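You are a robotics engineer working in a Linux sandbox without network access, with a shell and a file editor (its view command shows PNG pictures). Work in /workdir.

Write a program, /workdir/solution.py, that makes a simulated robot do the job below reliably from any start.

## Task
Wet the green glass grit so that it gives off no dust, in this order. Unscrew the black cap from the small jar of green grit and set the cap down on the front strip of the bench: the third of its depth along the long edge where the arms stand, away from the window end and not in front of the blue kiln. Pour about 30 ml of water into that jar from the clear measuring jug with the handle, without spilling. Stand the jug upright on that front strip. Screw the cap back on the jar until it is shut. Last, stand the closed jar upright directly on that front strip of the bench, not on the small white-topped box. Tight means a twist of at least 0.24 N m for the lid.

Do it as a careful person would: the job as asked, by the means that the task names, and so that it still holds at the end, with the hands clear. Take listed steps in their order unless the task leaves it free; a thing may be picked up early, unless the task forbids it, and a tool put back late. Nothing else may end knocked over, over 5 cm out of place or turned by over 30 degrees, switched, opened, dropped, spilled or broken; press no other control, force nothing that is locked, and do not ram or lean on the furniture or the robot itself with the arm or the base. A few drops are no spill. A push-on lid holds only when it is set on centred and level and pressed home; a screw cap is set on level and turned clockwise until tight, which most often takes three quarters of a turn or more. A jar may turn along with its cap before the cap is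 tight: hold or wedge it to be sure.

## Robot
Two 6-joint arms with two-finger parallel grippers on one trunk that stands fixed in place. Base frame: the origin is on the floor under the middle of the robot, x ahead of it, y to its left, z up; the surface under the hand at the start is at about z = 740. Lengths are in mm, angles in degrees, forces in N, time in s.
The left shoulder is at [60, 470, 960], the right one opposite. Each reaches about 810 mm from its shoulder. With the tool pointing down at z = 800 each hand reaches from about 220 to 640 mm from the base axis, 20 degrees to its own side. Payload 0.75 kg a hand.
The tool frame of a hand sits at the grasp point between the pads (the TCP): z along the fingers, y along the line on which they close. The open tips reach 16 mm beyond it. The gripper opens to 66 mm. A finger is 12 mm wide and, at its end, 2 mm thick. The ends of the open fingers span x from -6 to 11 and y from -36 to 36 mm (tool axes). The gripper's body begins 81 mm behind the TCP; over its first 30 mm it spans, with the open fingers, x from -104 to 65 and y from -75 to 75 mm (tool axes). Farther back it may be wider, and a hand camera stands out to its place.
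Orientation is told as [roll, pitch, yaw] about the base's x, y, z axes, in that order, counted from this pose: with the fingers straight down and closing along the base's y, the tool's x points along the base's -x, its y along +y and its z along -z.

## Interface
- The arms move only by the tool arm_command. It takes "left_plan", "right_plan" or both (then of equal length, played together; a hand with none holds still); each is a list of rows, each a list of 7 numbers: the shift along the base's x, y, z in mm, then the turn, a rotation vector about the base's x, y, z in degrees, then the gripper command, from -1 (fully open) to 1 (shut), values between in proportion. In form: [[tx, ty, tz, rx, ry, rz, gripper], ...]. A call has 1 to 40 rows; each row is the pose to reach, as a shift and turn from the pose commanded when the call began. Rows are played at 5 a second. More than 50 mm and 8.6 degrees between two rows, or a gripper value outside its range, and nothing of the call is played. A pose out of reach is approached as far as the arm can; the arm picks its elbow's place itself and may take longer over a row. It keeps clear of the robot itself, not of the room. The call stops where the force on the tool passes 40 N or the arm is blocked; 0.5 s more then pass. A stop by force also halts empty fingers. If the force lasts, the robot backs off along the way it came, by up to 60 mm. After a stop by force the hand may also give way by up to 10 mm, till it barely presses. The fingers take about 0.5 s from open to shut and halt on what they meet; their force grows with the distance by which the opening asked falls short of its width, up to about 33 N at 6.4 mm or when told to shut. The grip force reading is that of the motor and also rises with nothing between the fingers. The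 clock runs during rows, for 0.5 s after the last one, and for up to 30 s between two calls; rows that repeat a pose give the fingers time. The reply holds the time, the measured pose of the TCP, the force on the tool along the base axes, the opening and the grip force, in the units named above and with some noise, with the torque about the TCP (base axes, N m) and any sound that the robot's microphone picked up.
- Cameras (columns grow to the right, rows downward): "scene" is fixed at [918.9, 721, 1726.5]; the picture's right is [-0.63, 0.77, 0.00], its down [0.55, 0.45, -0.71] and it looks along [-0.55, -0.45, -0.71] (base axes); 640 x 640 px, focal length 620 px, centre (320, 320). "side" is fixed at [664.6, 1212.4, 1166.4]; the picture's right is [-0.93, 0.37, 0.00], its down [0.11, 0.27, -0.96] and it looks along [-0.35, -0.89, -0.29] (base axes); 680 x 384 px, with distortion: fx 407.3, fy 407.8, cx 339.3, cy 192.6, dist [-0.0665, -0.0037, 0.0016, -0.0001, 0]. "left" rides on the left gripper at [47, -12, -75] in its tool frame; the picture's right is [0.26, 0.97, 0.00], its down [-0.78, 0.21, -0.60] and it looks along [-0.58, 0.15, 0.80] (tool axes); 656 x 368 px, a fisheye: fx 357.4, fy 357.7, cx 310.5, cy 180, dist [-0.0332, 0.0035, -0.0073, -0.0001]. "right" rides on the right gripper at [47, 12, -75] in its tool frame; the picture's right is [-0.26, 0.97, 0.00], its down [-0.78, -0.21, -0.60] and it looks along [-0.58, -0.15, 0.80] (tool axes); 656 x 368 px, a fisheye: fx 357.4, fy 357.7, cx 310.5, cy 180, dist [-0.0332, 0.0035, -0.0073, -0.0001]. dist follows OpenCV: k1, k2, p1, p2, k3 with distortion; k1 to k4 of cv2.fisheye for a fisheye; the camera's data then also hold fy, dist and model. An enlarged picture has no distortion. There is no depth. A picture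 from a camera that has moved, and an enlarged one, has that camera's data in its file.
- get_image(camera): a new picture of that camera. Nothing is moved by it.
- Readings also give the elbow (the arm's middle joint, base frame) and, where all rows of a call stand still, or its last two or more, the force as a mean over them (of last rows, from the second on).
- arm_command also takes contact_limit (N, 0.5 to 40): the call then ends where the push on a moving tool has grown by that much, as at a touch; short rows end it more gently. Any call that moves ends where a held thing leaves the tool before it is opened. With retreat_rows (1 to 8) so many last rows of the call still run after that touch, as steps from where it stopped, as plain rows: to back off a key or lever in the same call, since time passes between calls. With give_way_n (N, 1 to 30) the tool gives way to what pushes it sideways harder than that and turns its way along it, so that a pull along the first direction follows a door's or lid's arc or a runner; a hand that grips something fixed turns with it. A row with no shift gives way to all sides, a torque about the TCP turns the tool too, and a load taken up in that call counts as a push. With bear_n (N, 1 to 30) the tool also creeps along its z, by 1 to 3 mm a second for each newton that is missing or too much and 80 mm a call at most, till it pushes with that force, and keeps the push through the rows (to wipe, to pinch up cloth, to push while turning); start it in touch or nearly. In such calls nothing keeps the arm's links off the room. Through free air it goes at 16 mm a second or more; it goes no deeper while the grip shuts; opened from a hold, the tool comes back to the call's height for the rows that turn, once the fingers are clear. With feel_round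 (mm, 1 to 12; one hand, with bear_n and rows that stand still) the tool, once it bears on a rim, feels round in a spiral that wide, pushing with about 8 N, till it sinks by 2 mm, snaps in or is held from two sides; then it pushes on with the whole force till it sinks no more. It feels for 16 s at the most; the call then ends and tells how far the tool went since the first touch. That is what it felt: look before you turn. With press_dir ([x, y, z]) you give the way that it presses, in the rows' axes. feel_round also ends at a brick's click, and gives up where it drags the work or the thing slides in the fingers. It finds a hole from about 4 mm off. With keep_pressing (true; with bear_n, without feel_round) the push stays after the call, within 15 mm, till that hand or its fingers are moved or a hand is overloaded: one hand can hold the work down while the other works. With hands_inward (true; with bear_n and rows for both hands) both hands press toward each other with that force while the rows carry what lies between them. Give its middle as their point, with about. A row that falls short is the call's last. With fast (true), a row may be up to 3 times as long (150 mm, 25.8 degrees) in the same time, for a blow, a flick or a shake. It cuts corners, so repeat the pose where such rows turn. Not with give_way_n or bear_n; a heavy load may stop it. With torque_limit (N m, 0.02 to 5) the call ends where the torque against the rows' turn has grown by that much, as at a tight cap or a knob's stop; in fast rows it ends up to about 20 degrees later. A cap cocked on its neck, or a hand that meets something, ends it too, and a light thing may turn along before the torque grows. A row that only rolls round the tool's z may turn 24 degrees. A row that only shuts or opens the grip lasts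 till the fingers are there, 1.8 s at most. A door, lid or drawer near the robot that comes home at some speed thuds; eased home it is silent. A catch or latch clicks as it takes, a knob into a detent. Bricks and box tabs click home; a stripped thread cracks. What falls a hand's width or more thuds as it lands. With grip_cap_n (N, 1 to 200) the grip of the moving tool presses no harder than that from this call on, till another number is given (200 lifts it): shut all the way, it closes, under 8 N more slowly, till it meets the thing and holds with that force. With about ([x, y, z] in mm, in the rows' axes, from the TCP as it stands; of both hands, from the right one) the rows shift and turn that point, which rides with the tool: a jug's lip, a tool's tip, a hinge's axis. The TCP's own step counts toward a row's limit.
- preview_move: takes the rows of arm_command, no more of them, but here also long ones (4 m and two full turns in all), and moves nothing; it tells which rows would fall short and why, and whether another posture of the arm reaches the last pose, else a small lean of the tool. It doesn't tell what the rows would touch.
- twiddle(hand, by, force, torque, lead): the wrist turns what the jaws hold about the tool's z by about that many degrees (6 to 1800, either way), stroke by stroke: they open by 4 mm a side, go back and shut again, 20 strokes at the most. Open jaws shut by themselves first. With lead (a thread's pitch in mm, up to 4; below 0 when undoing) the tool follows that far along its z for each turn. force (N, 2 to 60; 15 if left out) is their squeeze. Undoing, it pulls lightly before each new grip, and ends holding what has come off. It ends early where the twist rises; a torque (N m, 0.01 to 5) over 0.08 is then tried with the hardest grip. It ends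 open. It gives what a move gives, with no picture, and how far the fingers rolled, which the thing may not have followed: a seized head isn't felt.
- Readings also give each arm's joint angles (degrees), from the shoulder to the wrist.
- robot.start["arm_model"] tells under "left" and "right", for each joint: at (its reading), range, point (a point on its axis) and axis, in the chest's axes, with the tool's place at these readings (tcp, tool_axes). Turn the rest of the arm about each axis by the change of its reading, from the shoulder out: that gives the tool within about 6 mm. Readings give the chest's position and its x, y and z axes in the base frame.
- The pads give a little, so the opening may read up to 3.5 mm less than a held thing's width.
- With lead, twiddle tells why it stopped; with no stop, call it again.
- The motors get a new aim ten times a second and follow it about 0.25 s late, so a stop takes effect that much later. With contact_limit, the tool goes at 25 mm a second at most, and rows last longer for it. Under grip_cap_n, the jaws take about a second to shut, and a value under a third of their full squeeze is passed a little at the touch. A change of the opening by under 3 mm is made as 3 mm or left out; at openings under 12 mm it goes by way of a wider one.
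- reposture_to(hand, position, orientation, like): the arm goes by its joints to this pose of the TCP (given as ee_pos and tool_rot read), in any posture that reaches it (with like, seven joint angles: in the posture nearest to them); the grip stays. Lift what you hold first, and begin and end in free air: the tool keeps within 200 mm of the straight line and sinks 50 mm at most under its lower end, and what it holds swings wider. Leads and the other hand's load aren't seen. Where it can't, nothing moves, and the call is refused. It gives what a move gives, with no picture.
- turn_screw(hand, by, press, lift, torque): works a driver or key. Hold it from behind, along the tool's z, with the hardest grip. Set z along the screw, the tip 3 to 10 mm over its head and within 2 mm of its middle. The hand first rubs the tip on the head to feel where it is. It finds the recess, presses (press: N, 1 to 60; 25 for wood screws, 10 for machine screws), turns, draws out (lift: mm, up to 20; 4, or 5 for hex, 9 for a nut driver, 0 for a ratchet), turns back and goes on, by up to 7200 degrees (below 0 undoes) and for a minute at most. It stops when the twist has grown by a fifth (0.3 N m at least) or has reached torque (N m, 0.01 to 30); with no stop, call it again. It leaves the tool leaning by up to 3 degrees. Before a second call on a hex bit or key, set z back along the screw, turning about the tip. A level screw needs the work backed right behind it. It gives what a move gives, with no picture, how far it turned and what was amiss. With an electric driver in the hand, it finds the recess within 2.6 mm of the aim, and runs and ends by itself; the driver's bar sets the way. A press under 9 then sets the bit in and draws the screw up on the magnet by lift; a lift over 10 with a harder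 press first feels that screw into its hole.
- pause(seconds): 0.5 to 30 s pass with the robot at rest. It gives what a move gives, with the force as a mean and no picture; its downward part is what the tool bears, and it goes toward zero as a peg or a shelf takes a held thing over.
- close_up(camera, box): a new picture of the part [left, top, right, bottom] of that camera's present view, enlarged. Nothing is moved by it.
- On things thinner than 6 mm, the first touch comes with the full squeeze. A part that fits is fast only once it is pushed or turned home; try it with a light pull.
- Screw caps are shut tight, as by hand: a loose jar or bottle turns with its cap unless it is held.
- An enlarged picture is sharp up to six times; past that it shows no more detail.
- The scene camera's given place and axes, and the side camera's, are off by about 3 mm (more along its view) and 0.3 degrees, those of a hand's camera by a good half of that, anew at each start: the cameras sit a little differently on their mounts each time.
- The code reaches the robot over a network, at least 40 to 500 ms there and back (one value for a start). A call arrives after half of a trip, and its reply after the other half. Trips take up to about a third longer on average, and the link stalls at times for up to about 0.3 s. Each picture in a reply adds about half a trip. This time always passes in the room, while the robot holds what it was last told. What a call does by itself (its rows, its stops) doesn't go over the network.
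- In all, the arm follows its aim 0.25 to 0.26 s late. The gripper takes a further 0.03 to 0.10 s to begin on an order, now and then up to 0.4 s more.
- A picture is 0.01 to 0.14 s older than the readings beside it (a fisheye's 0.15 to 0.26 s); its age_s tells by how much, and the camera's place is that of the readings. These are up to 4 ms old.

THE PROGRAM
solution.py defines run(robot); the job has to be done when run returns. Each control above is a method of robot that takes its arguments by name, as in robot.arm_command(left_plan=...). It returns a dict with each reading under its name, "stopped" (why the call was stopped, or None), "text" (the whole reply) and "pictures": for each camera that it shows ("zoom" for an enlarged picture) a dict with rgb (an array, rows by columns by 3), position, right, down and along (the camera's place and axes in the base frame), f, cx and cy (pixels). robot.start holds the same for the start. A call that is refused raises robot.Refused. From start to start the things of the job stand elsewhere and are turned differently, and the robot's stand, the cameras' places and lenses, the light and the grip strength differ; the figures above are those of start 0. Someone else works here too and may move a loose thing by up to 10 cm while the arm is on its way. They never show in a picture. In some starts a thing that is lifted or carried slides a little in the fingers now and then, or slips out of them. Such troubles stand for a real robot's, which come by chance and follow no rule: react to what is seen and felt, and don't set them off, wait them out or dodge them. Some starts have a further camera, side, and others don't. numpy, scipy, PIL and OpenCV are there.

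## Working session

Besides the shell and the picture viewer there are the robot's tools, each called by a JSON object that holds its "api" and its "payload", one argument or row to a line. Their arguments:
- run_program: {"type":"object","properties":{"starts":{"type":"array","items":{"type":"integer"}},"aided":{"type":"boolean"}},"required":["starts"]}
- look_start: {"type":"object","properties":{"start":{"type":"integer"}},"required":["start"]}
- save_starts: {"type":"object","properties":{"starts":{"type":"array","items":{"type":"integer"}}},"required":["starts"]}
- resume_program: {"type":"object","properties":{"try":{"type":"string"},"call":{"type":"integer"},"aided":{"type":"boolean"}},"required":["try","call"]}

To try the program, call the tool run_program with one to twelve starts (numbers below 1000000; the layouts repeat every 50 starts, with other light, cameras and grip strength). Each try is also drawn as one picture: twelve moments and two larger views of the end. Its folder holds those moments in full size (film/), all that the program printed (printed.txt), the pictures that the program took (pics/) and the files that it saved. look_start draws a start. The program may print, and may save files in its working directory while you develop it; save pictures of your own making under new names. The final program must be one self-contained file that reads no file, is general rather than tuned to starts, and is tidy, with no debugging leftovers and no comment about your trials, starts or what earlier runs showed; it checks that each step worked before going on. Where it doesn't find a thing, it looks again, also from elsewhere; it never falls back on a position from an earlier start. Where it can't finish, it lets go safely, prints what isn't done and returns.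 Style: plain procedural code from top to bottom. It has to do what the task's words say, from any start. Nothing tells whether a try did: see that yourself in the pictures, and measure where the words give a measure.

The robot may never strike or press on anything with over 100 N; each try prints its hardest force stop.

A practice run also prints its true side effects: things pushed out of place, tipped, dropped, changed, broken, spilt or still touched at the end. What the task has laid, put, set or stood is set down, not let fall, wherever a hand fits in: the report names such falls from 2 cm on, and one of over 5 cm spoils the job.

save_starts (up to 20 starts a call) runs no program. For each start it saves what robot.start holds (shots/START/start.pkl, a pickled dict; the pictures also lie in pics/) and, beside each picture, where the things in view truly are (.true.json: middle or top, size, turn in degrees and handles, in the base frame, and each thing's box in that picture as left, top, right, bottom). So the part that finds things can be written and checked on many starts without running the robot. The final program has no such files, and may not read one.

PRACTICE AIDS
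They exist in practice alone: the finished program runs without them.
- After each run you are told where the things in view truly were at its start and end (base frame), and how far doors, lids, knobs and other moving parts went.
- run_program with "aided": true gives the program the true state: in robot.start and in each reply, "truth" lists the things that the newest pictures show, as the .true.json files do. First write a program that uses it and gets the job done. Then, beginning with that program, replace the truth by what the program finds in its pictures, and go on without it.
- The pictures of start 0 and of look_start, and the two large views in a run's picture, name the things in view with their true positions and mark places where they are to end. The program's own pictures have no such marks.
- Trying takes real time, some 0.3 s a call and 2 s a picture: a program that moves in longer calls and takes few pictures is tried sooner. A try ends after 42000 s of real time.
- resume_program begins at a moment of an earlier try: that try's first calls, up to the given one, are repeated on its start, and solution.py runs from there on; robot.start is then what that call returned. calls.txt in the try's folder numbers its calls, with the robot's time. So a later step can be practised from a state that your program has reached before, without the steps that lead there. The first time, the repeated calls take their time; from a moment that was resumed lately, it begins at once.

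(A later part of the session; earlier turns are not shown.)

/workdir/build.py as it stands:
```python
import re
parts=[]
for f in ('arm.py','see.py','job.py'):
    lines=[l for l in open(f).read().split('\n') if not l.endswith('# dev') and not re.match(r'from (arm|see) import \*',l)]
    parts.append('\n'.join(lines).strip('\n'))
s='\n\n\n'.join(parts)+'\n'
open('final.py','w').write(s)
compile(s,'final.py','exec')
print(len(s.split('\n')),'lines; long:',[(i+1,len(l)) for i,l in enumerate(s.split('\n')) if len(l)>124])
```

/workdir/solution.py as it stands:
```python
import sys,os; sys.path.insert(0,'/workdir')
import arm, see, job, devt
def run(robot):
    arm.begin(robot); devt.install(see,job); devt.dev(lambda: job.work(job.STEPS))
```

```bash
cd /workdir && sed -n 900,1200p final.py
```

```text
        top, R = S[name] + below, overhead('right', S[name], spin)
        move('right', top + 52 * UP, R, relax=False)
        found = examine('right', part, top if part == 'cap' else S[name])
        if not found:
            withdraw('right')
            find('right', name)
            raise Missed('the %s was not where it had been seen' % name)
        top = found[0] + below * (part == 'jar')
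        S[name] = at_height(top, S[name][2])
        if norm((top - pose('right')[0])[:2]) < 6:
            break
    move('right', top + TOP_GRIP * UP, R, step=10, within=2)
    S['sag'] = sag_of('right')
    grip('right', name, *((39, 46) if part == 'cap' else (33, 46)))


def carry_jar(goal):
    """Stands the jar, whose top the right hand holds, at the goal."""
    P, height = pose('right')[0], pose('right')[0][2] - S['jar'][2]
    R = overhead('right', goal, joints('right')[5])
    shift('right', (BOX_TOP + height + 36 - P[2]) * UP, step=12)
    move('right', at_height(goal, BOX_TOP + height + 30), R, step=25)
    S['jar'] = goal
    set_down('right', goal + height * UP, R)


def centre_jar():
    """Puts the jar back on the middle of the box, where the left hand has room to hold it."""
    calibrate('right', 120, 1056)
    find('right', 'jar')
    if norm(S['jar'] - at_height(S['box'], BOX_TOP)) > 12:
        take_top('jar', 0)
        carry_jar(at_height(S['box'], BOX_TOP))


def jar_pose(back, up):
    """The left hand's pose at the jar, or so far back and up from it."""
    R = aim(course_to('left', S['jar']) + 11, 20, 180)
    return S['jar'] + (38 + up) * UP - (3 + back) * R[:, 2], R


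def confirm_jar(leeway):
    """Checks by the left hand's camera that the jar stands on the middle of the box, and puts it there if not."""
    found = examine('left', 'jar', S['jar'], leeway=leeway)
    if not found or norm(found[0] - at_height(S['box'], BOX_TOP)) > 16:
        withdraw('left')
        calibrate('left', 240, 1080)
        centre_jar()
        raise Missed('the jar was not in the middle of the box')
    S['jar'] = at_height(found[0], BOX_TOP)


def hold_jar():
    """Grips the jar from the side with the left hand."""
    gape('left', 66)
    go('left', *jar_pose(90, 120), [66, 25, 90, 70, -22, 115])
    sight_box('left')
    confirm_jar(0)
    P, R = jar_pose(60, 12)
    P[0] = max(P[0], 190 + 200 * R[0, 2])  # keeps the wrist off the trunk
    move('left', P, R, relax=False)
    confirm_jar(.08)
    move('left', *jar_pose(38, 0), within=3, relax=False)
    move('left', *jar_pose(0, 0), step=12, within=3)
    grip('left', 'jar', 46, 54)
    P, R = pose('left')
    S['clasp'] = R.T @ (at_height(P, BOX_TOP + 2) - P)


def look_at_collar(spread):
    """A picture from the hand that holds the jar, which also tells where the jar now is."""
    picture, (P, R) = look('left'), pose('left')
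    S['jar'] = P + R @ S['clasp']
    S['jar'][2] = max(S['jar'][2], BOX_TOP + 1)  # the fingers may slide down the standing jar
    foot, _, match = fit([picture], near_collar_outline, S['jar'], LEVEL, [spread, spread, .8, 0, 0, 0], sided=True)
    if match > .45:
        S['jar'], S['clasp'] = foot, R.T @ (foot - P)
    return picture


def cap_gap(guess, spread):
    """Where the cap's lower rim is, measured from the jar's foot, or None."""
    picture = look_at_collar(min(spread, 2))
    for widen in (1, 2):
        rim, _, match = fit([picture], skirt_outline, S['jar'] + guess, LEVEL,
                            widen * np.array([spread, spread, 1.2, 0, 0, 0]), sided=True)
        if match > .38:
            S['pairing'] = joints('right'), read_pose('right')[0] - rim
            return rim - S['jar']


def disagreement():
    """How far the right arm's idea of a place on the level lay from the left one's when they last met at the jar."""
    if 'pairing' not in S:
        return np.zeros(3)
    q, offset = S['pairing']
    return at_height(offset + forward('right', q, S['errors']['right'])[0] - forward('right', q)[0], 0)


def clear_spin():
    """The right hand's spin from which a clockwise stroke keeps its fingers off the left hand's camera."""
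    passing = course_to('right', S['jar']) + 90 - bearing(-pose('left')[1][:, 2])
    return wrap(2 * passing) / 2 - 90 - STROKE / 2


def unload():
    """Takes back whatever push the right hand has built up on the cap."""
    follow('right', [joints('right')], sag=S['sag'])


def regrip(spin, place):
    """Lets go of the cap on the jar, turns the wrist to this angle and grips the cap again at the place."""
    unload()
    S['holds']['right'] = None, 0.
    fingers('right', 51)
    roll('right', spin - joints('right')[5])
    centre('right', 0, place, 2)
    grip('right', 'jar', 39, 46)


def comes_off(lift):
    """Pulls the cap up, then farther if the neck shows; lets it down again unless the jar stays behind."""
    (P, R), steady = pose('right'), pose('left')[0]
    move('right', P + lift * UP, R, step=4)
    cap_gap(pose('right')[0] - P + 68.5 * UP, 2.5)
    if bare_neck(S['view']['left'], S['jar']) > 5.3:
        move('right', P + 36 * UP, R, step=8, relax=False)
        if (pose('left')[0] - steady)[2] < 10:
            S['shut'], S['cap'] = False, S['jar']
            S['holds']['right'] = 'cap', opening('right')
            return True
    move('right', P, R, step=4)
    return False


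def unscrew():
    """Undoes the cap stroke by stroke until it can be lifted off the neck."""
    hold_jar()
    take_top('jar', clear_spin() + STROKE)
    start, spin = pose('right')[0], joints('right')[5]
    roll('right', -16, step=2, relax=False)
    roll('right', 16 - STROKE, rise=1)
    for strokes, lift in (((1, 2, 3), 12), ((3, 3), 9), ((3, 3), 14)):
        for done in strokes:
            regrip(spin, start + .7 * done * UP)
            roll('right', -STROKE, rise=1)
        if comes_off(lift):
            return
    unload()
    raise Missed('the cap did not come off')


def park_cap():
    """Sets the held cap down on the front strip."""
    spin = joints('right')[5]
    shift('right', (940 - pose('right')[0][2]) * UP)
    R = overhead('right', S['park'], spin)
    move('right', at_height(S['park'], 930), R)
    S['cap'] = S['park']
    set_down('right', S['park'] + TOP_GRIP * UP, R)


def cap_on_jar():
    """Looks whether the cap is on the jar, where it may also have fallen from the fingers."""
    gape('right', 66)
    hover('right', S['jar'], BENCH + 325, 140)
    picture = zoom('right', S['jar'] + 38 * UP, 70)
    capped, bare = (locate(picture, outline, S['jar'], 20)[2] for outline in (shut_jar_outline, open_jar_outline))
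    if max(capped, bare) > .55:
        S['shut'] = capped > bare
    return S['shut']


def open_jar():
    if cap_on_jar():
        unscrew()
    else:
        find('right', 'cap')
        take_top('cap', 0)
    park_cap()
    withdraw('left')
    found = examine('right', 'cap', S['park'])
    if not found:
        raise Missed('the cap does not lie where it was set down')
    S['cap'] = at_height(found[0], BENCH)


# ---- Pouring ----

DOSE = 30.                            # ml
SPOUT = np.array([-68., 0., 132.5])   # the underside of the spout, in the jug's frame
PIVOT = np.array([-20., 0., 120.])    # the point of the jug that its pictures fix best
SETBACK = 23.5                        # from the jar's axis to the spout's underside
CLEARANCE = 2.5                       # from the jar's rim up to the spout's underside
SAFE_TILT = 55.                       # the water stays well short of the lip


def pour_course():
    """The compass course from the jar to the jug along which one wrist joint does nearly all the tipping."""
    return course_to('left', S['jar']) + 112


def watch(view):
    """Points the right hand's camera at the jar."""
    course, dip, up, back, like = {'high': (115, 66, 185, 165, [10, 25, 100, 45, 70, -125.]),
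                                   'level': (115, 27, 55, 170, [10, 25, 100, 45, 70, -125.]),
                                   'front': (pour_course(), 66, 175, 150, [40, 10, 110, 0, 70, 0.])}[view]
    reposture('right', inverse('right', S['jar'] + up * UP - back * heading(course), aim(course, dip), np.array(like))[0])


def handle_pose(back, up):
    """The left hand's pose at the jug's handle, or so far back and up from it."""
    R = aim(S['handle'] - 90, 6)
    return S['jug'] + 95 * heading(S['handle']) + (98 + up) * UP + (4 - back) * R[:, 2], R


def take_jug():
    """Grips the jug's handle with the left hand, while the right one checks that the jug is still there."""
    gape('left', 36)
    go('left', *handle_pose(60, 140), [30, 5, 150, 5, -65, 0])
    confirm_jug('right')
    move('left', *handle_pose(45, 0), within=4)
    confirm_jug('right')
    move('left', *handle_pose(0, 0), step=12, within=4)
    grip('left', 'handle', 3, 12)
    P, R = pose('left')
    S['hang'] = R.T @ (S['jug'] - P), R.T @ turn(S['handle'] * UP) @ turn([0, -2.5, 0])
    S['taken'] = P, R
    shift('left', 28 * UP, step=8, relax=False)


def jug_pose():
    (P, R), (p, r) = pose('left'), S['hang']
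    return P + R @ p, R @ r


def spout_goal(height):
    """Where the spout has to be for its lip to lie just inside the jar's near rim."""
    return S['jar'] + (MOUTH + height) * UP + SETBACK * heading(pour_course())


def pour_pose(tilt, height):
    """The left hand's pose that tips the jug by this much with its spout so high over the jar's rim."""
    J, (p, r) = turn(pour_course() * UP) @ turn([0, -tilt, 0]), S['hang']
    return spout_goal(height) - J @ SPOUT - J @ r.T @ p, J @ r.T


def frame_jar():
    """A picture of the jar and the jug over it, shifted so that the jar shows where it is known to stand."""
    foot, J = jug_pose()
    picture = zoom('right', (foot + J @ PIVOT + S['jar'] + 30 * UP) / 2, 135)
    jar, _, match = locate(picture, open_jar_outline, S['jar'], 12)
    if match < .4:
        raise Missed('the jar is no longer where it was')
    return shifted(picture, across(picture, jar + 60 * UP, S['jar'] - jar), LEVEL, jar)


def sight_jug(pictures):
    """How the jug hangs in the fingers, and how far that moves the spout; one picture only corrects what it can tell."""
    (foot, J), (hand, R) = jug_pose(), pose('left')
    spout = foot + J @ SPOUT

    def outline(eye):
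        return jug_outline(eye + PIVOT) - np.r_[PIVOT, 0, 0, 0]
    slides = [down * J[:, 2] + deeper * R[:, 2] for down in (0, 12) for deeper in (0, 12)][:len(pictures) ** 2]
    P, K, match = max((fit(pictures, outline, foot + J @ PIVOT - slide, J, [4, 4, 4, 2, 2, 2]) for slide in slides),
                      key=lambda f: f[2])
    change = P + K @ (SPOUT - PIVOT) - spout
    if match < .22:
        raise Missed('the jug cannot be made out over the jar')
    if len(pictures) == 1:
        change, K = across(pictures[0], spout, change), J
    return (R.T @ (spout + change - K @ SPOUT - hand), R.T @ K), norm(change)


def spout_place(q):
    """Where the spout is at these joint angles, and how far the jug is tipped."""
    (P, R), (p, r) = forward('left', q, S['errors']['left']), S['hang']
    P = P + pose('left')[0] - forward('left', joints('left'), S['errors']['left'])[0]
    return np.r_[P + R @ (p + r @ SPOUT), np.degrees(np.arccos(min((R @ r)[2, 2], 1)))]


def tipped(q, height, tilt):
    """The joint angles q with the wrist changed to give this height of the spout and tilt of the jug."""
    goal, wrist = np.r_[spout_goal(height), tilt], np.eye(6)[3:]

    def miss(x):
        return np.r_[(spout_place(q + x @ wrist) - goal) * [1, 1, 2, 10], .05 * x]
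    return q + least_squares(miss, np.zeros(3)).x @ wrist


def glide(start, end, rows):
    """A joint path so gentle at both ends that the water does not slosh."""
    return [start + (end - start) * (1 - np.cos(np.pi * k / rows)) / 2 for k in range(1, rows + 1)]


def ready_pose(height):
    """Joint angles from which the wrist alone tips the jug into the pouring pose, with the water still far from the lip."""
    return tipped(inverse('left', *pour_pose(71, CLEARANCE))[0], height, SAFE_TILT)
```

```bash
cd /workdir && sed -n 1200,1492p final.py
```

```text
def aim_spout():
    """Sights the spout from the front and from the side and brings it down to the jar's rim."""
    watch('front')
    front = frame_jar()
    watch('level')
    S['hang'] = sight_jug([front, frame_jar()])[0]
    goal = ready_pose(16)
    for rows in (8, 3, 3, 3):
        follow('left', glide(joints('left'), goal, rows), relax=False)
        if abs(goal - joints('left'))[:3].max() < .28:
            break
    follow('left', glide(joints('left'), tipped(joints('left'), CLEARANCE + 4, SAFE_TILT), 6))
    S['hang'] = sight_jug([frame_jar()])[0]


def bring_jug():
    """Carries the jug to the jar and tips it until its spout hangs over the rim."""
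    shift('left', 130 * UP, relax=False)
    travel('left', inverse('left', *pour_pose(0, 160), np.array([48, 35, 85, 5, -25, 0.]))[0], step=30)
    follow('left', through('left', [pour_pose(45 * s, 160 - 120 * s) for s in eased(11)]), relax=False)
    follow('left', glide(joints('left'), ready_pose(22), 12))


def back_off():
    """Tips the jug back and lifts its spout clear of the jar."""
    q = joints('left')
    back = tipped(q, spout_place(q)[2] - spout_goal(0)[2] + 3, SAFE_TILT)
    follow('left', glide(q, back, 8) + glide(back, tipped(back, 22, SAFE_TILT), 6), relax=False)


def dash(tilt):
    """Tips the jug this far for a moment: a slow trickle would spatter."""
    q = joints('left')
    peak = tipped(q, CLEARANCE, tilt)
    tipping = glide(q, peak, int((tilt - spout_place(q)[3]) / 1.3) + 2)
    follow('left', tipping + [peak] * 2 + glide(peak, tipped(peak, CLEARANCE, tilt - 7), 5), relax=False)


def pour():
    """Pours dash by dash, judging each tilt from what the last one gave. False if the jug shifts in the fingers."""
    width, tilt, wanted = opening('left'), S['tilt'] - 3, 0.
    while tilt < 88:
        before = S['poured']
        dash(tilt)
        time.sleep(1)
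        S['tilt'], S['poured'] = tilt, max(gauge(), before + .7 * wanted * (before > 15))
        if S['poured'] > DOSE - 4:
            return True
        if sight_jug([frame_jar()])[1] > 4.5 or abs(opening('left') - width) > .45:
            return False
        gain = max(S['poured'] - before, 1.5)
        wanted = min(DOSE - 1 - S['poured'], 16 + 1.5 * gain)
        tilt += np.log(np.expm1(wanted / 10) / -np.expm1(-gain / 10)) / 1.12
    raise Stuck('the water in the jar does not rise to 30 ml')


def jar_wall():
    """A new picture of the jar's near wall, unrolled."""
    picture = zoom('right', S['jar'] + 42 * UP, 60)
    foot = fit([picture], open_jar_outline, S['jar'], LEVEL, [1.5, 1.5, 1.5, 0, 0, 0])[0]
    return unrolled(picture, S['jar'] + across(picture, foot, foot - S['jar']))


def gauge():
    """Reads from the water's height how much the jar holds; the grit takes up part of the room."""
    now, alike = register(S['wall'], jar_wall())
    if alike < .6:
        raise Missed('the jar is no longer where it was')
    S['level'] = water_line(S['wall'], now, S['least'])
    return np.interp(S['level'], [3, 22.5, 42], [0, 20.5, 60])


def return_jug():
    """Rights the jug and sets it down where it was taken."""
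    if spout_place(joints('left'))[3] > SAFE_TILT - 8:
        back_off()
    if spout_place(joints('left'))[3] > 15:
        follow('left', glide(joints('left'), inverse('left', *pour_pose(45, 45))[0], 12), relax=False)
        follow('left', through('left', [pour_pose(45 * (1 - s), 45 + 115 * s) for s in eased(10)]))
    P, R = S['taken']
    R = turn(2.5 * R[:, 2]) @ R
    if pose('left')[0][2] > P[2] + 80:
        travel('left', inverse('left', P + 130 * UP, R, np.array([30, 5, 140, 5, -55, 0.]))[0], step=30)
    set_down('left', P, R)


def fill_jar():
    """Pours the dose, aiming anew whenever the jug has shifted in the fingers."""
    for attempt in range(6):
        aim_spout()
        if attempt == 0:
            S['wall'], S['least'] = jar_wall(), S['level']
        if pour():
            return
        back_off()
    raise Missed('the jug keeps shifting in the fingers')


def wet_grit():
    rise('right')
    watch('high')
    sight_box('right')
    ready_jug()
    found = examine('right', 'jar', S['jar'])
    if not found or norm(found[0] - at_height(S['box'], BOX_TOP)) > 16:
        centre_jar()
        raise Missed('the jar was not in the middle of the box')
    S['jar'] = at_height(found[0], BOX_TOP)
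    take_jug()
    bring_jug()
    fill_jar()


def stand_jug():
    if S['holds']['left'][0]:
        return_jug()
    watch('high')
    find('left', 'jug')
    if norm(S['jug'] - S['stand']) > 40:
        ready_jug()


# ---- Shutting the jar ----

ENTERED = 73.  # the cap's lower rim is below this height once it is over the neck,
SEATED = 70.3  # and below this one once it rests on the thread
SHOULDER_JOINT = np.eye(6)[1]


def held_rim():
    """The middle of the held cap's lower rim."""
    P, R = pose('right')
    return P + TOP_GRIP * R[:, 2]


def sink(by):
    """Lowers the right hand by its shoulder alone, which leaves the other joints where their friction holds them."""
    drop = np.degrees(max(by, 0) / norm((held_rim() - SHOULDER['right'])[:2]))
    follow('right', [joints('right') + drop * s * SHOULDER_JOINT for s in np.linspace(.2, 1, 5)], relax=False,
           sag=np.where(SHOULDER_JOINT, S['sag'], sag_of('right')))


def bring_cap():
    """Hangs the held cap just over the jar's neck; returns the jar's foot as the right arm reckons it."""
    _, axes, match = fit([look('right')], cap_outline, held_rim(), LEVEL, [2, 2, 2, 2, 2, 0])
    if match < .4 or norm(rotvec(axes)[:2]) > 8:
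        raise Missed('the cap sits askew in the fingers')
    look_at_collar(2)
    foot = S['jar'] + disagreement()
    hover('right', foot, foot[2] + 160, spin=clear_spin())
    R = overhead('right', foot, clear_spin())
    travel('right', inverse('right', foot + 75 * UP - TOP_GRIP * R[:, 2], R)[0] - 2.8 * SHOULDER_JOINT, step=12)
    S['sag'] = sag_of('right')
    sink((held_rim() - foot)[2] - 81)
    S['sag'] = sag_of('right')  # now with all that friction takes from the shoulder on its way down
    sink((held_rim() - foot)[2] - 78)
    for _ in range(4):
        gap = cap_gap(held_rim() - foot + 2 * UP, 3.5)
        if gap is not None:
            return held_rim() - gap
        sink(3)
    raise Missed('the cap cannot be made out over the jar')


def seat_cap(foot):
    """Lowers the cap over the neck, centring it by what the hand at the jar sees; returns where to grip it.

    On the rim it is only pushed lightly, since more would cock it. Sinking draws the hand in, so it aims a little
    beyond. The picture tells little along the line of sight, where it helps to know that the cap is on the rim or in it.
    """
    outward = heading(course_to('right', foot))
    for attempt in range(8):
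        height = (held_rim() - foot)[2]
        if height > ENTERED:
            centre('right', TOP_GRIP, (foot + .2 * max(height - MOUTH, 0) * outward)[:2], .45)
        sink((held_rim() - foot)[2] - (77.5 if attempt == 0 else 71.5 - attempt / 2 if height > ENTERED else 66))
        gap = cap_gap(held_rim() - foot, 1.5)
        if gap is None:
            break
        sight = S['jar'] + gap - S['view']['left']['position']
        nearer_axis = gap - sight * (gap[:2] @ sight[:2]) / (sight[:2] @ sight[:2]) / 2
        if attempt and nearer_axis[2] < ENTERED:
            gap = nearer_axis
        elif attempt:
            gap = gap + sight * np.clip(MOUTH - gap[2], -2.5, 0) / sight[2]
        foot = held_rim() - gap
        if attempt and gap[2] < SEATED:
            return at_height(pose('right')[0], foot[2] + CAP_SEAT + TOP_GRIP)
    unload()
    raise Missed('the cap does not go over the neck')


def screw_down(place):
    """Turns the seated cap stroke by stroke until it resists, and does so again when gripped afresh."""
    spin, turned, resisted = joints('right')[5], 0, 0
    for stroke in range(9):
        resisted = resisted + 1 if roll('right', STROKE, rise=-1, step=4, torque_limit=.3) else 0
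        turned += joints('right')[5] - spin
        if stroke == 0:
            unload()
            if comes_off(10):
                raise Missed('the thread did not take')
            S['shut'] = True
        regrip(spin, place)
        if resisted == 2:
            break
    else:
        raise Missed('the cap does not get tight')
    light = slit(look_at_collar(1), S['jar'])
    if turned < 180 or light > .26:
        raise Missed('the cap jams before it is down')


def shut_jar():
    if cap_on_jar():
        open_jar()
    hold_jar()
    take_top('cap', clear_spin())
    shift('right', (BOX_TOP + 150 - pose('right')[0][2]) * UP)
    screw_down(seat_cap(bring_cap()))
    withdraw('left')


def stand_jar():
    if not S['holds']['right'][0]:
        find('right', 'jar')
        take_top('jar', 0)
    carry_jar(S['park'])
    find('right', 'jar')
    if norm(S['jar'] - S['park']) > 40:
        raise Missed('the jar does not stand where it was set down')
    rise('left')


# ---- The job ----

def free_hand(hand):
    held, (P, R) = S['holds'][hand][0], pose(hand)
    if held == 'cap':
        park_cap()
    elif held == 'handle':
        return_jug()
    elif held == 'rim':
        set_down(hand, at_height(P, BENCH + RIM_GRIP), R)
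    else:
        withdraw(hand)


def clear_hand(hand):
    if not S['holds'][hand][0]:
        hover(hand, np.array([330., 330. if hand == 'left' else -330., 0.]), 1050)


def let_go():
    """Sets down whatever the hands carry and takes them clear, as far as that can be done."""
    for action in (free_hand, clear_hand):
        for hand in ('right', 'left'):
            try:
                action(hand)
            except Stuck as trouble:
                print('While letting go: %s.' % trouble)


STEPS = [(survey, 'finding the jar'),
         (ready_jug, 'making room beside the jar'),
         (open_jar, 'unscrewing the cap and setting it down'),
         (wet_grit, 'pouring the water'),
         (stand_jug, 'standing the jug on the front strip'),
         (shut_jar, 'screwing the cap back on'),
         (stand_jar, 'standing the jar on the front strip')]


def work(steps):
    """Takes the steps in order; after a miss it lets go and tries the step again."""
    for done, (step, words) in enumerate(steps):
        for attempt in range(5):
            try:
                step()
                break
            except Stuck as trouble:
                print('While %s: %s.' % (words, trouble))
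                let_go()
                if attempt == 4 or not isinstance(trouble, Missed):
                    print('Stopped. Not done: %s.' % '; '.join(words for _, words in steps[done:]))
                    return
    print('Done: about %.0f ml of water are in the jar, and it is shut.' % S['poured'])


def run(robot):
    begin(robot)
    work(STEPS)
```

```bash
cd /workdir && grep -n "light > " job.py && sed -i 's/light > .26/light > .28/' job.py && python3 build.py && cp final.py solution.py && python3 -m pyflakes solution.py 2>/dev/null; python3 -c "import ast;ast.parse(open('solution.py').read())"; grep -n "dev\|truth\|open(" solution.py | head
```

```text
742:    if turned < 180 or light > .26:
1492 lines; long: []
```

{"api": "run_program", "payload": {
  "starts": [222,225,228,231,234,237],
  "aided": false
}}

```text
start 222: the program ran to its end; ended at 353 s after 205 calls; force stops 0; side effects: none; picture: runs/040_start222/film.png
truly, at the start (base frame, mm): green frit jar middle [430.0, -150.0, 842.0], turned -90.0 degrees; lid middle [430.0, -150.0, 876.0], turned -90.0 degrees; bench front strip top [450.0, 150.0, 740.0], turned -90.0 degrees; measuring jug middle [427.0, 234.0, 812.0], turned 136.0 degrees; dark lens box middle [430.0, -150.0, 773.0], turned -90.0 degrees
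truly, at the end (base frame, mm): green frit jar middle [434.0, -314.0, 776.0], turned -98.0 degrees; lid middle [434.0, -314.0, 810.0], turned -2.0 degrees; bench front strip top [450.0, 150.0, 740.0], turned -90.0 degrees; measuring jug middle [489.0, 247.0, 812.0], turned 79.0 degrees; dark lens box middle [430.0, -150.0, 773.0], turned -90.0 degrees; ultraviolet lamp slider middle [605.0, -29.0, 769.0], slid to -0.0 (shut 0.0, open 8.0); ultraviolet hand lamp middle [605.0, -27.0, 754.0], turned -90.0 degrees; lid middle [685.0, -145.0, 810.0], turned -90.0 degrees; lid middle [700.0, -80.0, 810.0], turned -90.0 degrees; coral frit jar middle [685.0, -145.0, 776.0], turned -90.0 degrees; quench jar middle [675.0, -230.0, 790.0], turned -90.0 degrees; cobalt frit jar middle [700.0, -80.0, 776.0], turned -90.0 degrees; scrap glass tin middle [650.0, -335.0, 770.0], turned -90.0 degrees; frit dish middle [735.0, 5.0, 753.0], turned -90.0 degrees; white rod end middle [674.0, -335.0, 747.0], turned -76.0 degrees
truly, parts that move: ultraviolet lamp slider slides from 0 (shut) to 8 (open) mm: -0 at the start, -0 to -0 on the way, -0 at the end; lighter button slides from 0 (shut) to 6 (open) mm: -0 at the start, -0 to -0 on the way, -0 at the end; tweezer arm turns from 0 (shut) to 5 (open) degrees: -0 at the start, -0 to -0 on the way, -0 at the end; kiln door turns from 0 (shut) to 92 (open) degrees: 0 at the start, 0 to 0 on the way, 0 at the end; kiln rod flap turns from 0 (shut) to 120 (open) degrees: -0 at the start, -0 to -0 on the way, -0 at the end; top drawer slides from 0 (shut) to 290 (open) mm: 0 at the start, 0 to 0 on the way, 0 at the end
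Done: about 29 ml of water are in the jar, and it is shut.

start 225: the program ran to its end; ended at 356 s after 205 calls; force stops 0; side effects: none; picture: runs/040_start225/film.png
truly, at the start (base frame, mm): green frit jar middle [430.0, -200.0, 842.0], turned -90.0 degrees; lid middle [430.0, -200.0, 876.0], turned -90.0 degrees; bench front strip top [450.0, 100.0, 740.0], turned -90.0 degrees; measuring jug middle [459.0, 2.0, 812.0], turned -102.0 degrees; dark lens box middle [430.0, -200.0, 773.0], turned -90.0 degrees
truly, at the end (base frame, mm): green frit jar middle [435.0, -368.0, 776.0], turned -114.0 degrees; lid middle [435.0, -368.0, 810.0], turned -25.0 degrees; bench front strip top [450.0, 100.0, 740.0], turned -90.0 degrees; measuring jug middle [498.0, 234.0, 812.0], turned 72.0 degrees; dark lens box middle [430.0, -200.0, 773.0], turned -90.0 degrees; ultraviolet hand lamp middle [605.0, -77.0, 754.0], turned -90.0 degrees; lid middle [685.0, -195.0, 810.0], turned -90.0 degrees; lid middle [700.0, -130.0, 810.0], turned -90.0 degrees; coral frit jar middle [685.0, -195.0, 776.0], turned -90.0 degrees; quench jar middle [675.0, -280.0, 790.0], turned -90.0 degrees; cobalt frit jar middle [700.0, -130.0, 776.0], turned -90.0 degrees; scrap glass tin middle [650.0, -385.0, 770.0], turned -90.0 degrees; frit dish middle [735.0, -45.0, 753.0], turned -90.0 degrees; white rod end middle [674.0, -385.0, 747.0], turned -76.0 degrees
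truly, parts that move: ultraviolet lamp slider slides from 0 (shut) to 8 (open) mm: -0 at the start, -0 to -0 on the way, -0 at the end; lighter button slides from 0 (shut) to 6 (open) mm: -0 at the start, -0 to -0 on the way, -0 at the end; tweezer arm turns from 0 (shut) to 5 (open) degrees: -0 at the start, -0 to -0 on the way, -0 at the end; kiln door turns from 0 (shut) to 92 (open) degrees: 0 at the start, 0 to 0 on the way, 0 at the end; kiln rod flap turns from 0 (shut) to 120 (open) degrees: -0 at the start, -0 to -0 on the way, -0 at the end; top drawer slides from 0 (shut) to 290 (open) mm: 0 at the start, 0 to 0 on the way, 0 at the end
Done: about 28 ml of water are in the jar, and it is shut.

start 228: the program ran to its end; ended at 356 s after 207 calls; force stops 0; side effects: none; picture: runs/040_start228/film.png
truly, at the start (base frame, mm): green frit jar middle [380.0, -200.0, 842.0], turned -90.0 degrees; lid middle [380.0, -200.0, 876.0], turned -90.0 degrees; bench front strip top [400.0, 100.0, 740.0], turned -90.0 degrees; measuring jug middle [399.0, 134.0, 812.0], turned 1.0 degrees; dark lens box middle [380.0, -200.0, 773.0], turned -90.0 degrees; lighter button middle [555.0, 187.0, 761.0], slid to -0.0 (shut 0.0, open 6.0); ultraviolet lamp slider middle [555.0, -79.0, 769.0], slid to -0.0 (shut 0.0, open 8.0); spark lighter middle [555.0, 157.0, 750.0], turned -90.0 degrees
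truly, at the end (base frame, mm): green frit jar middle [386.0, -370.0, 776.0], turned -107.0 degrees; lid middle [386.0, -370.0, 810.0], turned -9.0 degrees; bench front strip top [400.0, 100.0, 740.0], turned -90.0 degrees; measuring jug middle [450.0, 177.0, 812.0], turned 57.0 degrees; dark lens box middle [380.0, -200.0, 773.0], turned -90.0 degrees; ultraviolet lamp slider middle [555.0, -79.0, 769.0], slid to -0.0 (shut 0.0, open 8.0); ultraviolet hand lamp middle [555.0, -77.0, 754.0], turned -90.0 degrees; lid middle [635.0, -195.0, 810.0], turned -90.0 degrees; lid middle [650.0, -130.0, 810.0], turned -90.0 degrees; coral frit jar middle [635.0, -195.0, 776.0], turned -90.0 degrees; quench jar middle [625.0, -280.0, 790.0], turned -90.0 degrees; cobalt frit jar middle [650.0, -130.0, 776.0], turned -90.0 degrees; scrap glass tin middle [600.0, -385.0, 770.0], turned -90.0 degrees; frit dish middle [685.0, -45.0, 753.0], turned -90.0 degrees; white rod end middle [624.0, -385.0, 747.0], turned -76.0 degrees
truly, parts that move: lighter button slides from 0 (shut) to 6 (open) mm: -0 at the start, -0 to -0 on the way, -0 at the end; ultraviolet lamp slider slides from 0 (shut) to 8 (open) mm: -0 at the start, -0 to -0 on the way, -0 at the end; tweezer arm turns from 0 (shut) to 5 (open) degrees: -0 at the start, -0 to -0 on the way, -0 at the end; kiln door turns from 0 (shut) to 92 (open) degrees: 0 at the start, 0 to 0 on the way, 0 at the end; kiln rod flap turns from 0 (shut) to 120 (open) degrees: -0 at the start, -0 to -0 on the way, -0 at the end; top drawer slides from 0 (shut) to 290 (open) mm: 0 at the start, 0 to 0 on the way, 0 at the end
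Done: about 27 ml of water are in the jar, and it is shut.

start 231: the program ran to its end; ended at 390 s after 220 calls; force stops 0; side effects: none; picture: runs/040_start231/film.png
truly, at the start (base frame, mm): green frit jar middle [330.0, -200.0, 842.0], turned -90.0 degrees; lid middle [330.0, -200.0, 876.0], turned -90.0 degrees; bench front strip top [350.0, 100.0, 740.0], turned -90.0 degrees; measuring jug middle [318.0, 41.0, 812.0], turned -99.0 degrees; dark lens box middle [330.0, -200.0, 773.0], turned -90.0 degrees; ultraviolet lamp slider middle [505.0, -79.0, 769.0], slid to -0.0 (shut 0.0, open 8.0); ultraviolet hand lamp middle [505.0, -77.0, 754.0], turned -90.0 degrees; lid middle [585.0, -195.0, 810.0], turned -90.0 degrees; quench jar middle [575.0, -280.0, 790.0], turned -90.0 degrees; scrap glass tin middle [550.0, -385.0, 770.0], turned -90.0 degrees; lighter button middle [505.0, 187.0, 761.0], slid to -0.0 (shut 0.0, open 6.0); sea green rod end middle [542.0, -385.0, 747.0], turned -92.0 degrees; coral rod end middle [558.0, -385.0, 747.0], turned -84.0 degrees; white rod end middle [574.0, -385.0, 747.0], turned -76.0 degrees; spark lighter middle [505.0, 158.0, 750.0], turned -90.0 degrees; lid middle [600.0, -130.0, 810.0], turned -90.0 degrees
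truly, at the end (base frame, mm): green frit jar middle [340.0, -367.0, 776.0], turned -110.0 degrees; lid middle [340.0, -367.0, 810.0], turned -52.0 degrees; bench front strip top [350.0, 100.0, 740.0], turned -90.0 degrees; measuring jug middle [402.0, 127.0, 812.0], turned 55.0 degrees; dark lens box middle [330.0, -200.0, 773.0], turned -90.0 degrees; ultraviolet lamp slider middle [505.0, -79.0, 769.0], slid to -0.0 (shut 0.0, open 8.0); ultraviolet hand lamp middle [505.0, -77.0, 754.0], turned -90.0 degrees; lid middle [585.0, -195.0, 810.0], turned -90.0 degrees; lid middle [600.0, -130.0, 810.0], turned -90.0 degrees; coral frit jar middle [585.0, -195.0, 776.0], turned -90.0 degrees; quench jar middle [575.0, -280.0, 790.0], turned -90.0 degrees; cobalt frit jar middle [600.0, -130.0, 776.0], turned -90.0 degrees; scrap glass tin middle [550.0, -385.0, 770.0], turned -90.0 degrees; frit dish middle [635.0, -45.0, 753.0], turned -90.0 degrees; white rod end middle [574.0, -385.0, 747.0], turned -76.0 degrees
truly, parts that move: ultraviolet lamp slider slides from 0 (shut) to 8 (open) mm: -0 at the start, -0 to -0 on the way, -0 at the end; lighter button slides from 0 (shut) to 6 (open) mm: -0 at the start, -0 to -0 on the way, -0 at the end; tweezer arm turns from 0 (shut) to 5 (open) degrees: -0 at the start, -0 to -0 on the way, -0 at the end; kiln door turns from 0 (shut) to 92 (open) degrees: 0 at the start, 0 to 0 on the way, 0 at the end; kiln rod flap turns from 0 (shut) to 120 (open) degrees: -0 at the start, -0 to -0 on the way, -0 at the end; top drawer slides from 0 (shut) to 290 (open) mm: 0 at the start, 0 to 0 on the way, 0 at the end
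Done: about 30 ml of water are in the jar, and it is shut.

start 234: the program ran to its end; ended at 436 s after 208 calls; force stops 0; side effects: none; picture: runs/040_start234/film.png
truly, at the start (base frame, mm): green frit jar middle [380.0, -150.0, 842.0], turned -90.0 degrees; lid middle [380.0, -150.0, 876.0], turned -90.0 degrees; bench front strip top [400.0, 150.0, 740.0], turned -90.0 degrees; measuring jug middle [433.0, 250.0, 812.0], turned 62.0 degrees; dark lens box middle [380.0, -150.0, 773.0], turned -90.0 degrees; ultraviolet lamp slider middle [555.0, -29.0, 769.0], slid to -0.0 (shut 0.0, open 8.0); lid middle [635.0, -145.0, 810.0], turned -90.0 degrees; ultraviolet hand lamp middle [555.0, -27.0, 754.0], turned -90.0 degrees; lid middle [650.0, -80.0, 810.0], turned -90.0 degrees; quench jar middle [625.0, -230.0, 790.0], turned -90.0 degrees; coral frit jar middle [635.0, -145.0, 776.0], turned -90.0 degrees
truly, at the end (base frame, mm): green frit jar middle [388.0, -321.0, 776.0], turned -110.0 degrees; lid middle [388.0, -321.0, 810.0], turned -19.0 degrees; bench front strip top [400.0, 150.0, 740.0], turned -90.0 degrees; measuring jug middle [442.0, 168.0, 812.0], turned 68.0 degrees; dark lens box middle [380.0, -150.0, 773.0], turned -90.0 degrees; ultraviolet lamp slider middle [555.0, -29.0, 769.0], slid to -0.0 (shut 0.0, open 8.0); ultraviolet hand lamp middle [555.0, -27.0, 754.0], turned -90.0 degrees; lid middle [635.0, -145.0, 810.0], turned -90.0 degrees; lid middle [650.0, -80.0, 810.0], turned -90.0 degrees; coral frit jar middle [635.0, -145.0, 776.0], turned -90.0 degrees; quench jar middle [625.0, -230.0, 790.0], turned -90.0 degrees; cobalt frit jar middle [650.0, -80.0, 776.0], turned -90.0 degrees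; scrap glass tin middle [600.0, -335.0, 770.0], turned -90.0 degrees; frit dish middle [685.0, 5.0, 753.0], turned -90.0 degrees; white rod end middle [624.0, -335.0, 747.0], turned -76.0 degrees
truly, parts that move: ultraviolet lamp slider slides from 0 (shut) to 8 (open) mm: -0 at the start, -0 to -0 on the way, -0 at the end; lighter button slides from 0 (shut) to 6 (open) mm: -0 at the start, -0 to -0 on the way, -0 at the end; tweezer arm turns from 0 (shut) to 5 (open) degrees: -0 at the start, -0 to -0 on the way, -0 at the end; kiln door turns from 0 (shut) to 92 (open) degrees: 0 at the start, 0 to 0 on the way, 0 at the end; kiln rod flap turns from 0 (shut) to 120 (open) degrees: -0 at the start, -0 to -0 on the way, -0 at the end; top drawer slides from 0 (shut) to 290 (open) mm: 0 at the start, 0 to 0 on the way, 0 at the end
Done: about 30 ml of water are in the jar, and it is shut.

start 237: the program ran to its end; ended at 384 s after 202 calls; force stops 0; side effects: none; picture: runs/040_start237/film.png
truly, at the start (base frame, mm): green frit jar middle [430.0, -150.0, 842.0], turned -90.0 degrees; lid middle [430.0, -150.0, 876.0], turned -90.0 degrees; bench front strip top [450.0, 150.0, 740.0], turned -90.0 degrees; measuring jug middle [471.0, 234.0, 812.0], turned 54.0 degrees; dark lens box middle [430.0, -150.0, 773.0], turned -90.0 degrees
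truly, at the end (base frame, mm): green frit jar middle [439.0, -316.0, 776.0], turned -105.0 degrees; lid middle [439.0, -316.0, 810.0], turned -6.0 degrees; bench front strip top [450.0, 150.0, 740.0], turned -90.0 degrees; measuring jug middle [485.0, 231.0, 812.0], turned 66.0 degrees; dark lens box middle [430.0, -149.0, 773.0], turned -90.0 degrees; ultraviolet lamp slider middle [605.0, -29.0, 769.0], slid to -0.0 (shut 0.0, open 8.0); ultraviolet hand lamp middle [605.0, -27.0, 754.0], turned -90.0 degrees; lid middle [685.0, -145.0, 810.0], turned -90.0 degrees; lid middle [700.0, -80.0, 810.0], turned -90.0 degrees; coral frit jar middle [685.0, -145.0, 776.0], turned -90.0 degrees; quench jar middle [675.0, -230.0, 790.0], turned -90.0 degrees; cobalt frit jar middle [700.0, -80.0, 776.0], turned -90.0 degrees; scrap glass tin middle [650.0, -335.0, 770.0], turned -90.0 degrees; frit dish middle [735.0, 5.0, 753.0], turned -90.0 degrees; white rod end middle [674.0, -335.0, 747.0], turned -76.0 degrees
truly, parts that move: ultraviolet lamp slider slides from 0 (shut) to 8 (open) mm: -0 at the start, -0 to -0 on the way, -0 at the end; lighter button slides from 0 (shut) to 6 (open) mm: -0 at the start, -0 to -0 on the way, -0 at the end; tweezer arm turns from 0 (shut) to 5 (open) degrees: -0 at the start, -0 to -0 on the way, -0 at the end; kiln door turns from 0 (shut) to 92 (open) degrees: 0 at the start, 0 to 0 on the way, 0 at the end; kiln rod flap turns from 0 (shut) to 120 (open) degrees: -0 at the start, -0 to -0 on the way, -0 at the end; top drawer slides from 0 (shut) to 290 (open) mm: 0 at the start, 0 to 0 on the way, 0 at the end
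Done: about 31 ml of water are in the jar, and it is shut.
```

View /workdir/runs/040_start231/film.png

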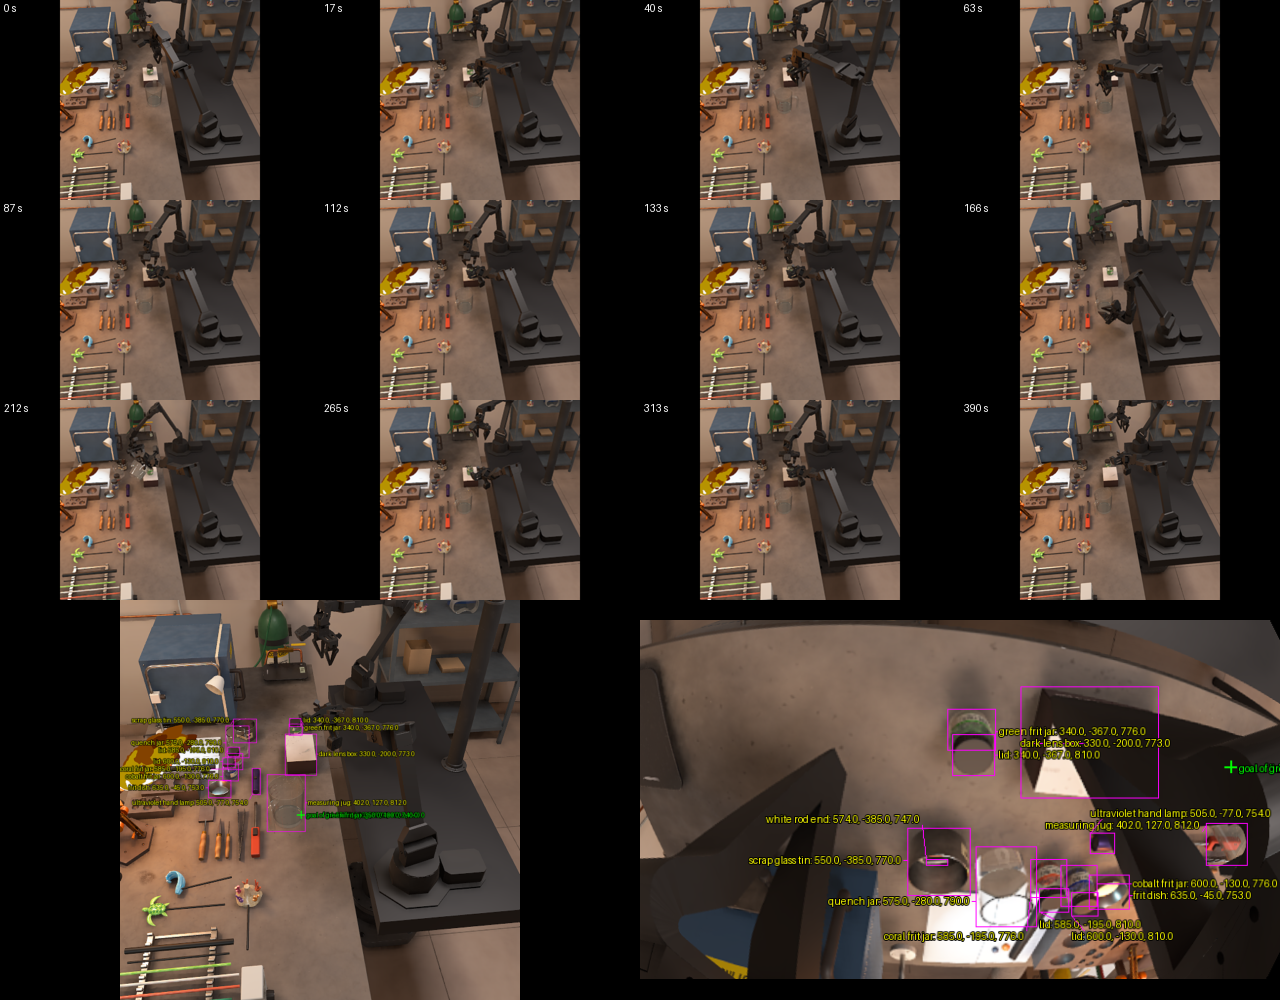

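```bash
cd /workdir; for d in runs/040_*; do echo $d; cat $d/printed.txt; ls $d/pics | wc -l; done
```

```text
runs/040_start222
Done: about 29 ml of water are in the jar, and it is shut.
102
runs/040_start225
Done: about 28 ml of water are in the jar, and it is shut.
102
runs/040_start228
Done: about 27 ml of water are in the jar, and it is shut.
102
runs/040_start231
Done: about 30 ml of water are in the jar, and it is shut.
104
runs/040_start234
Done: about 30 ml of water are in the jar, and it is shut.
108
runs/040_start237
Done: about 31 ml of water are in the jar, and it is shut.
108
```

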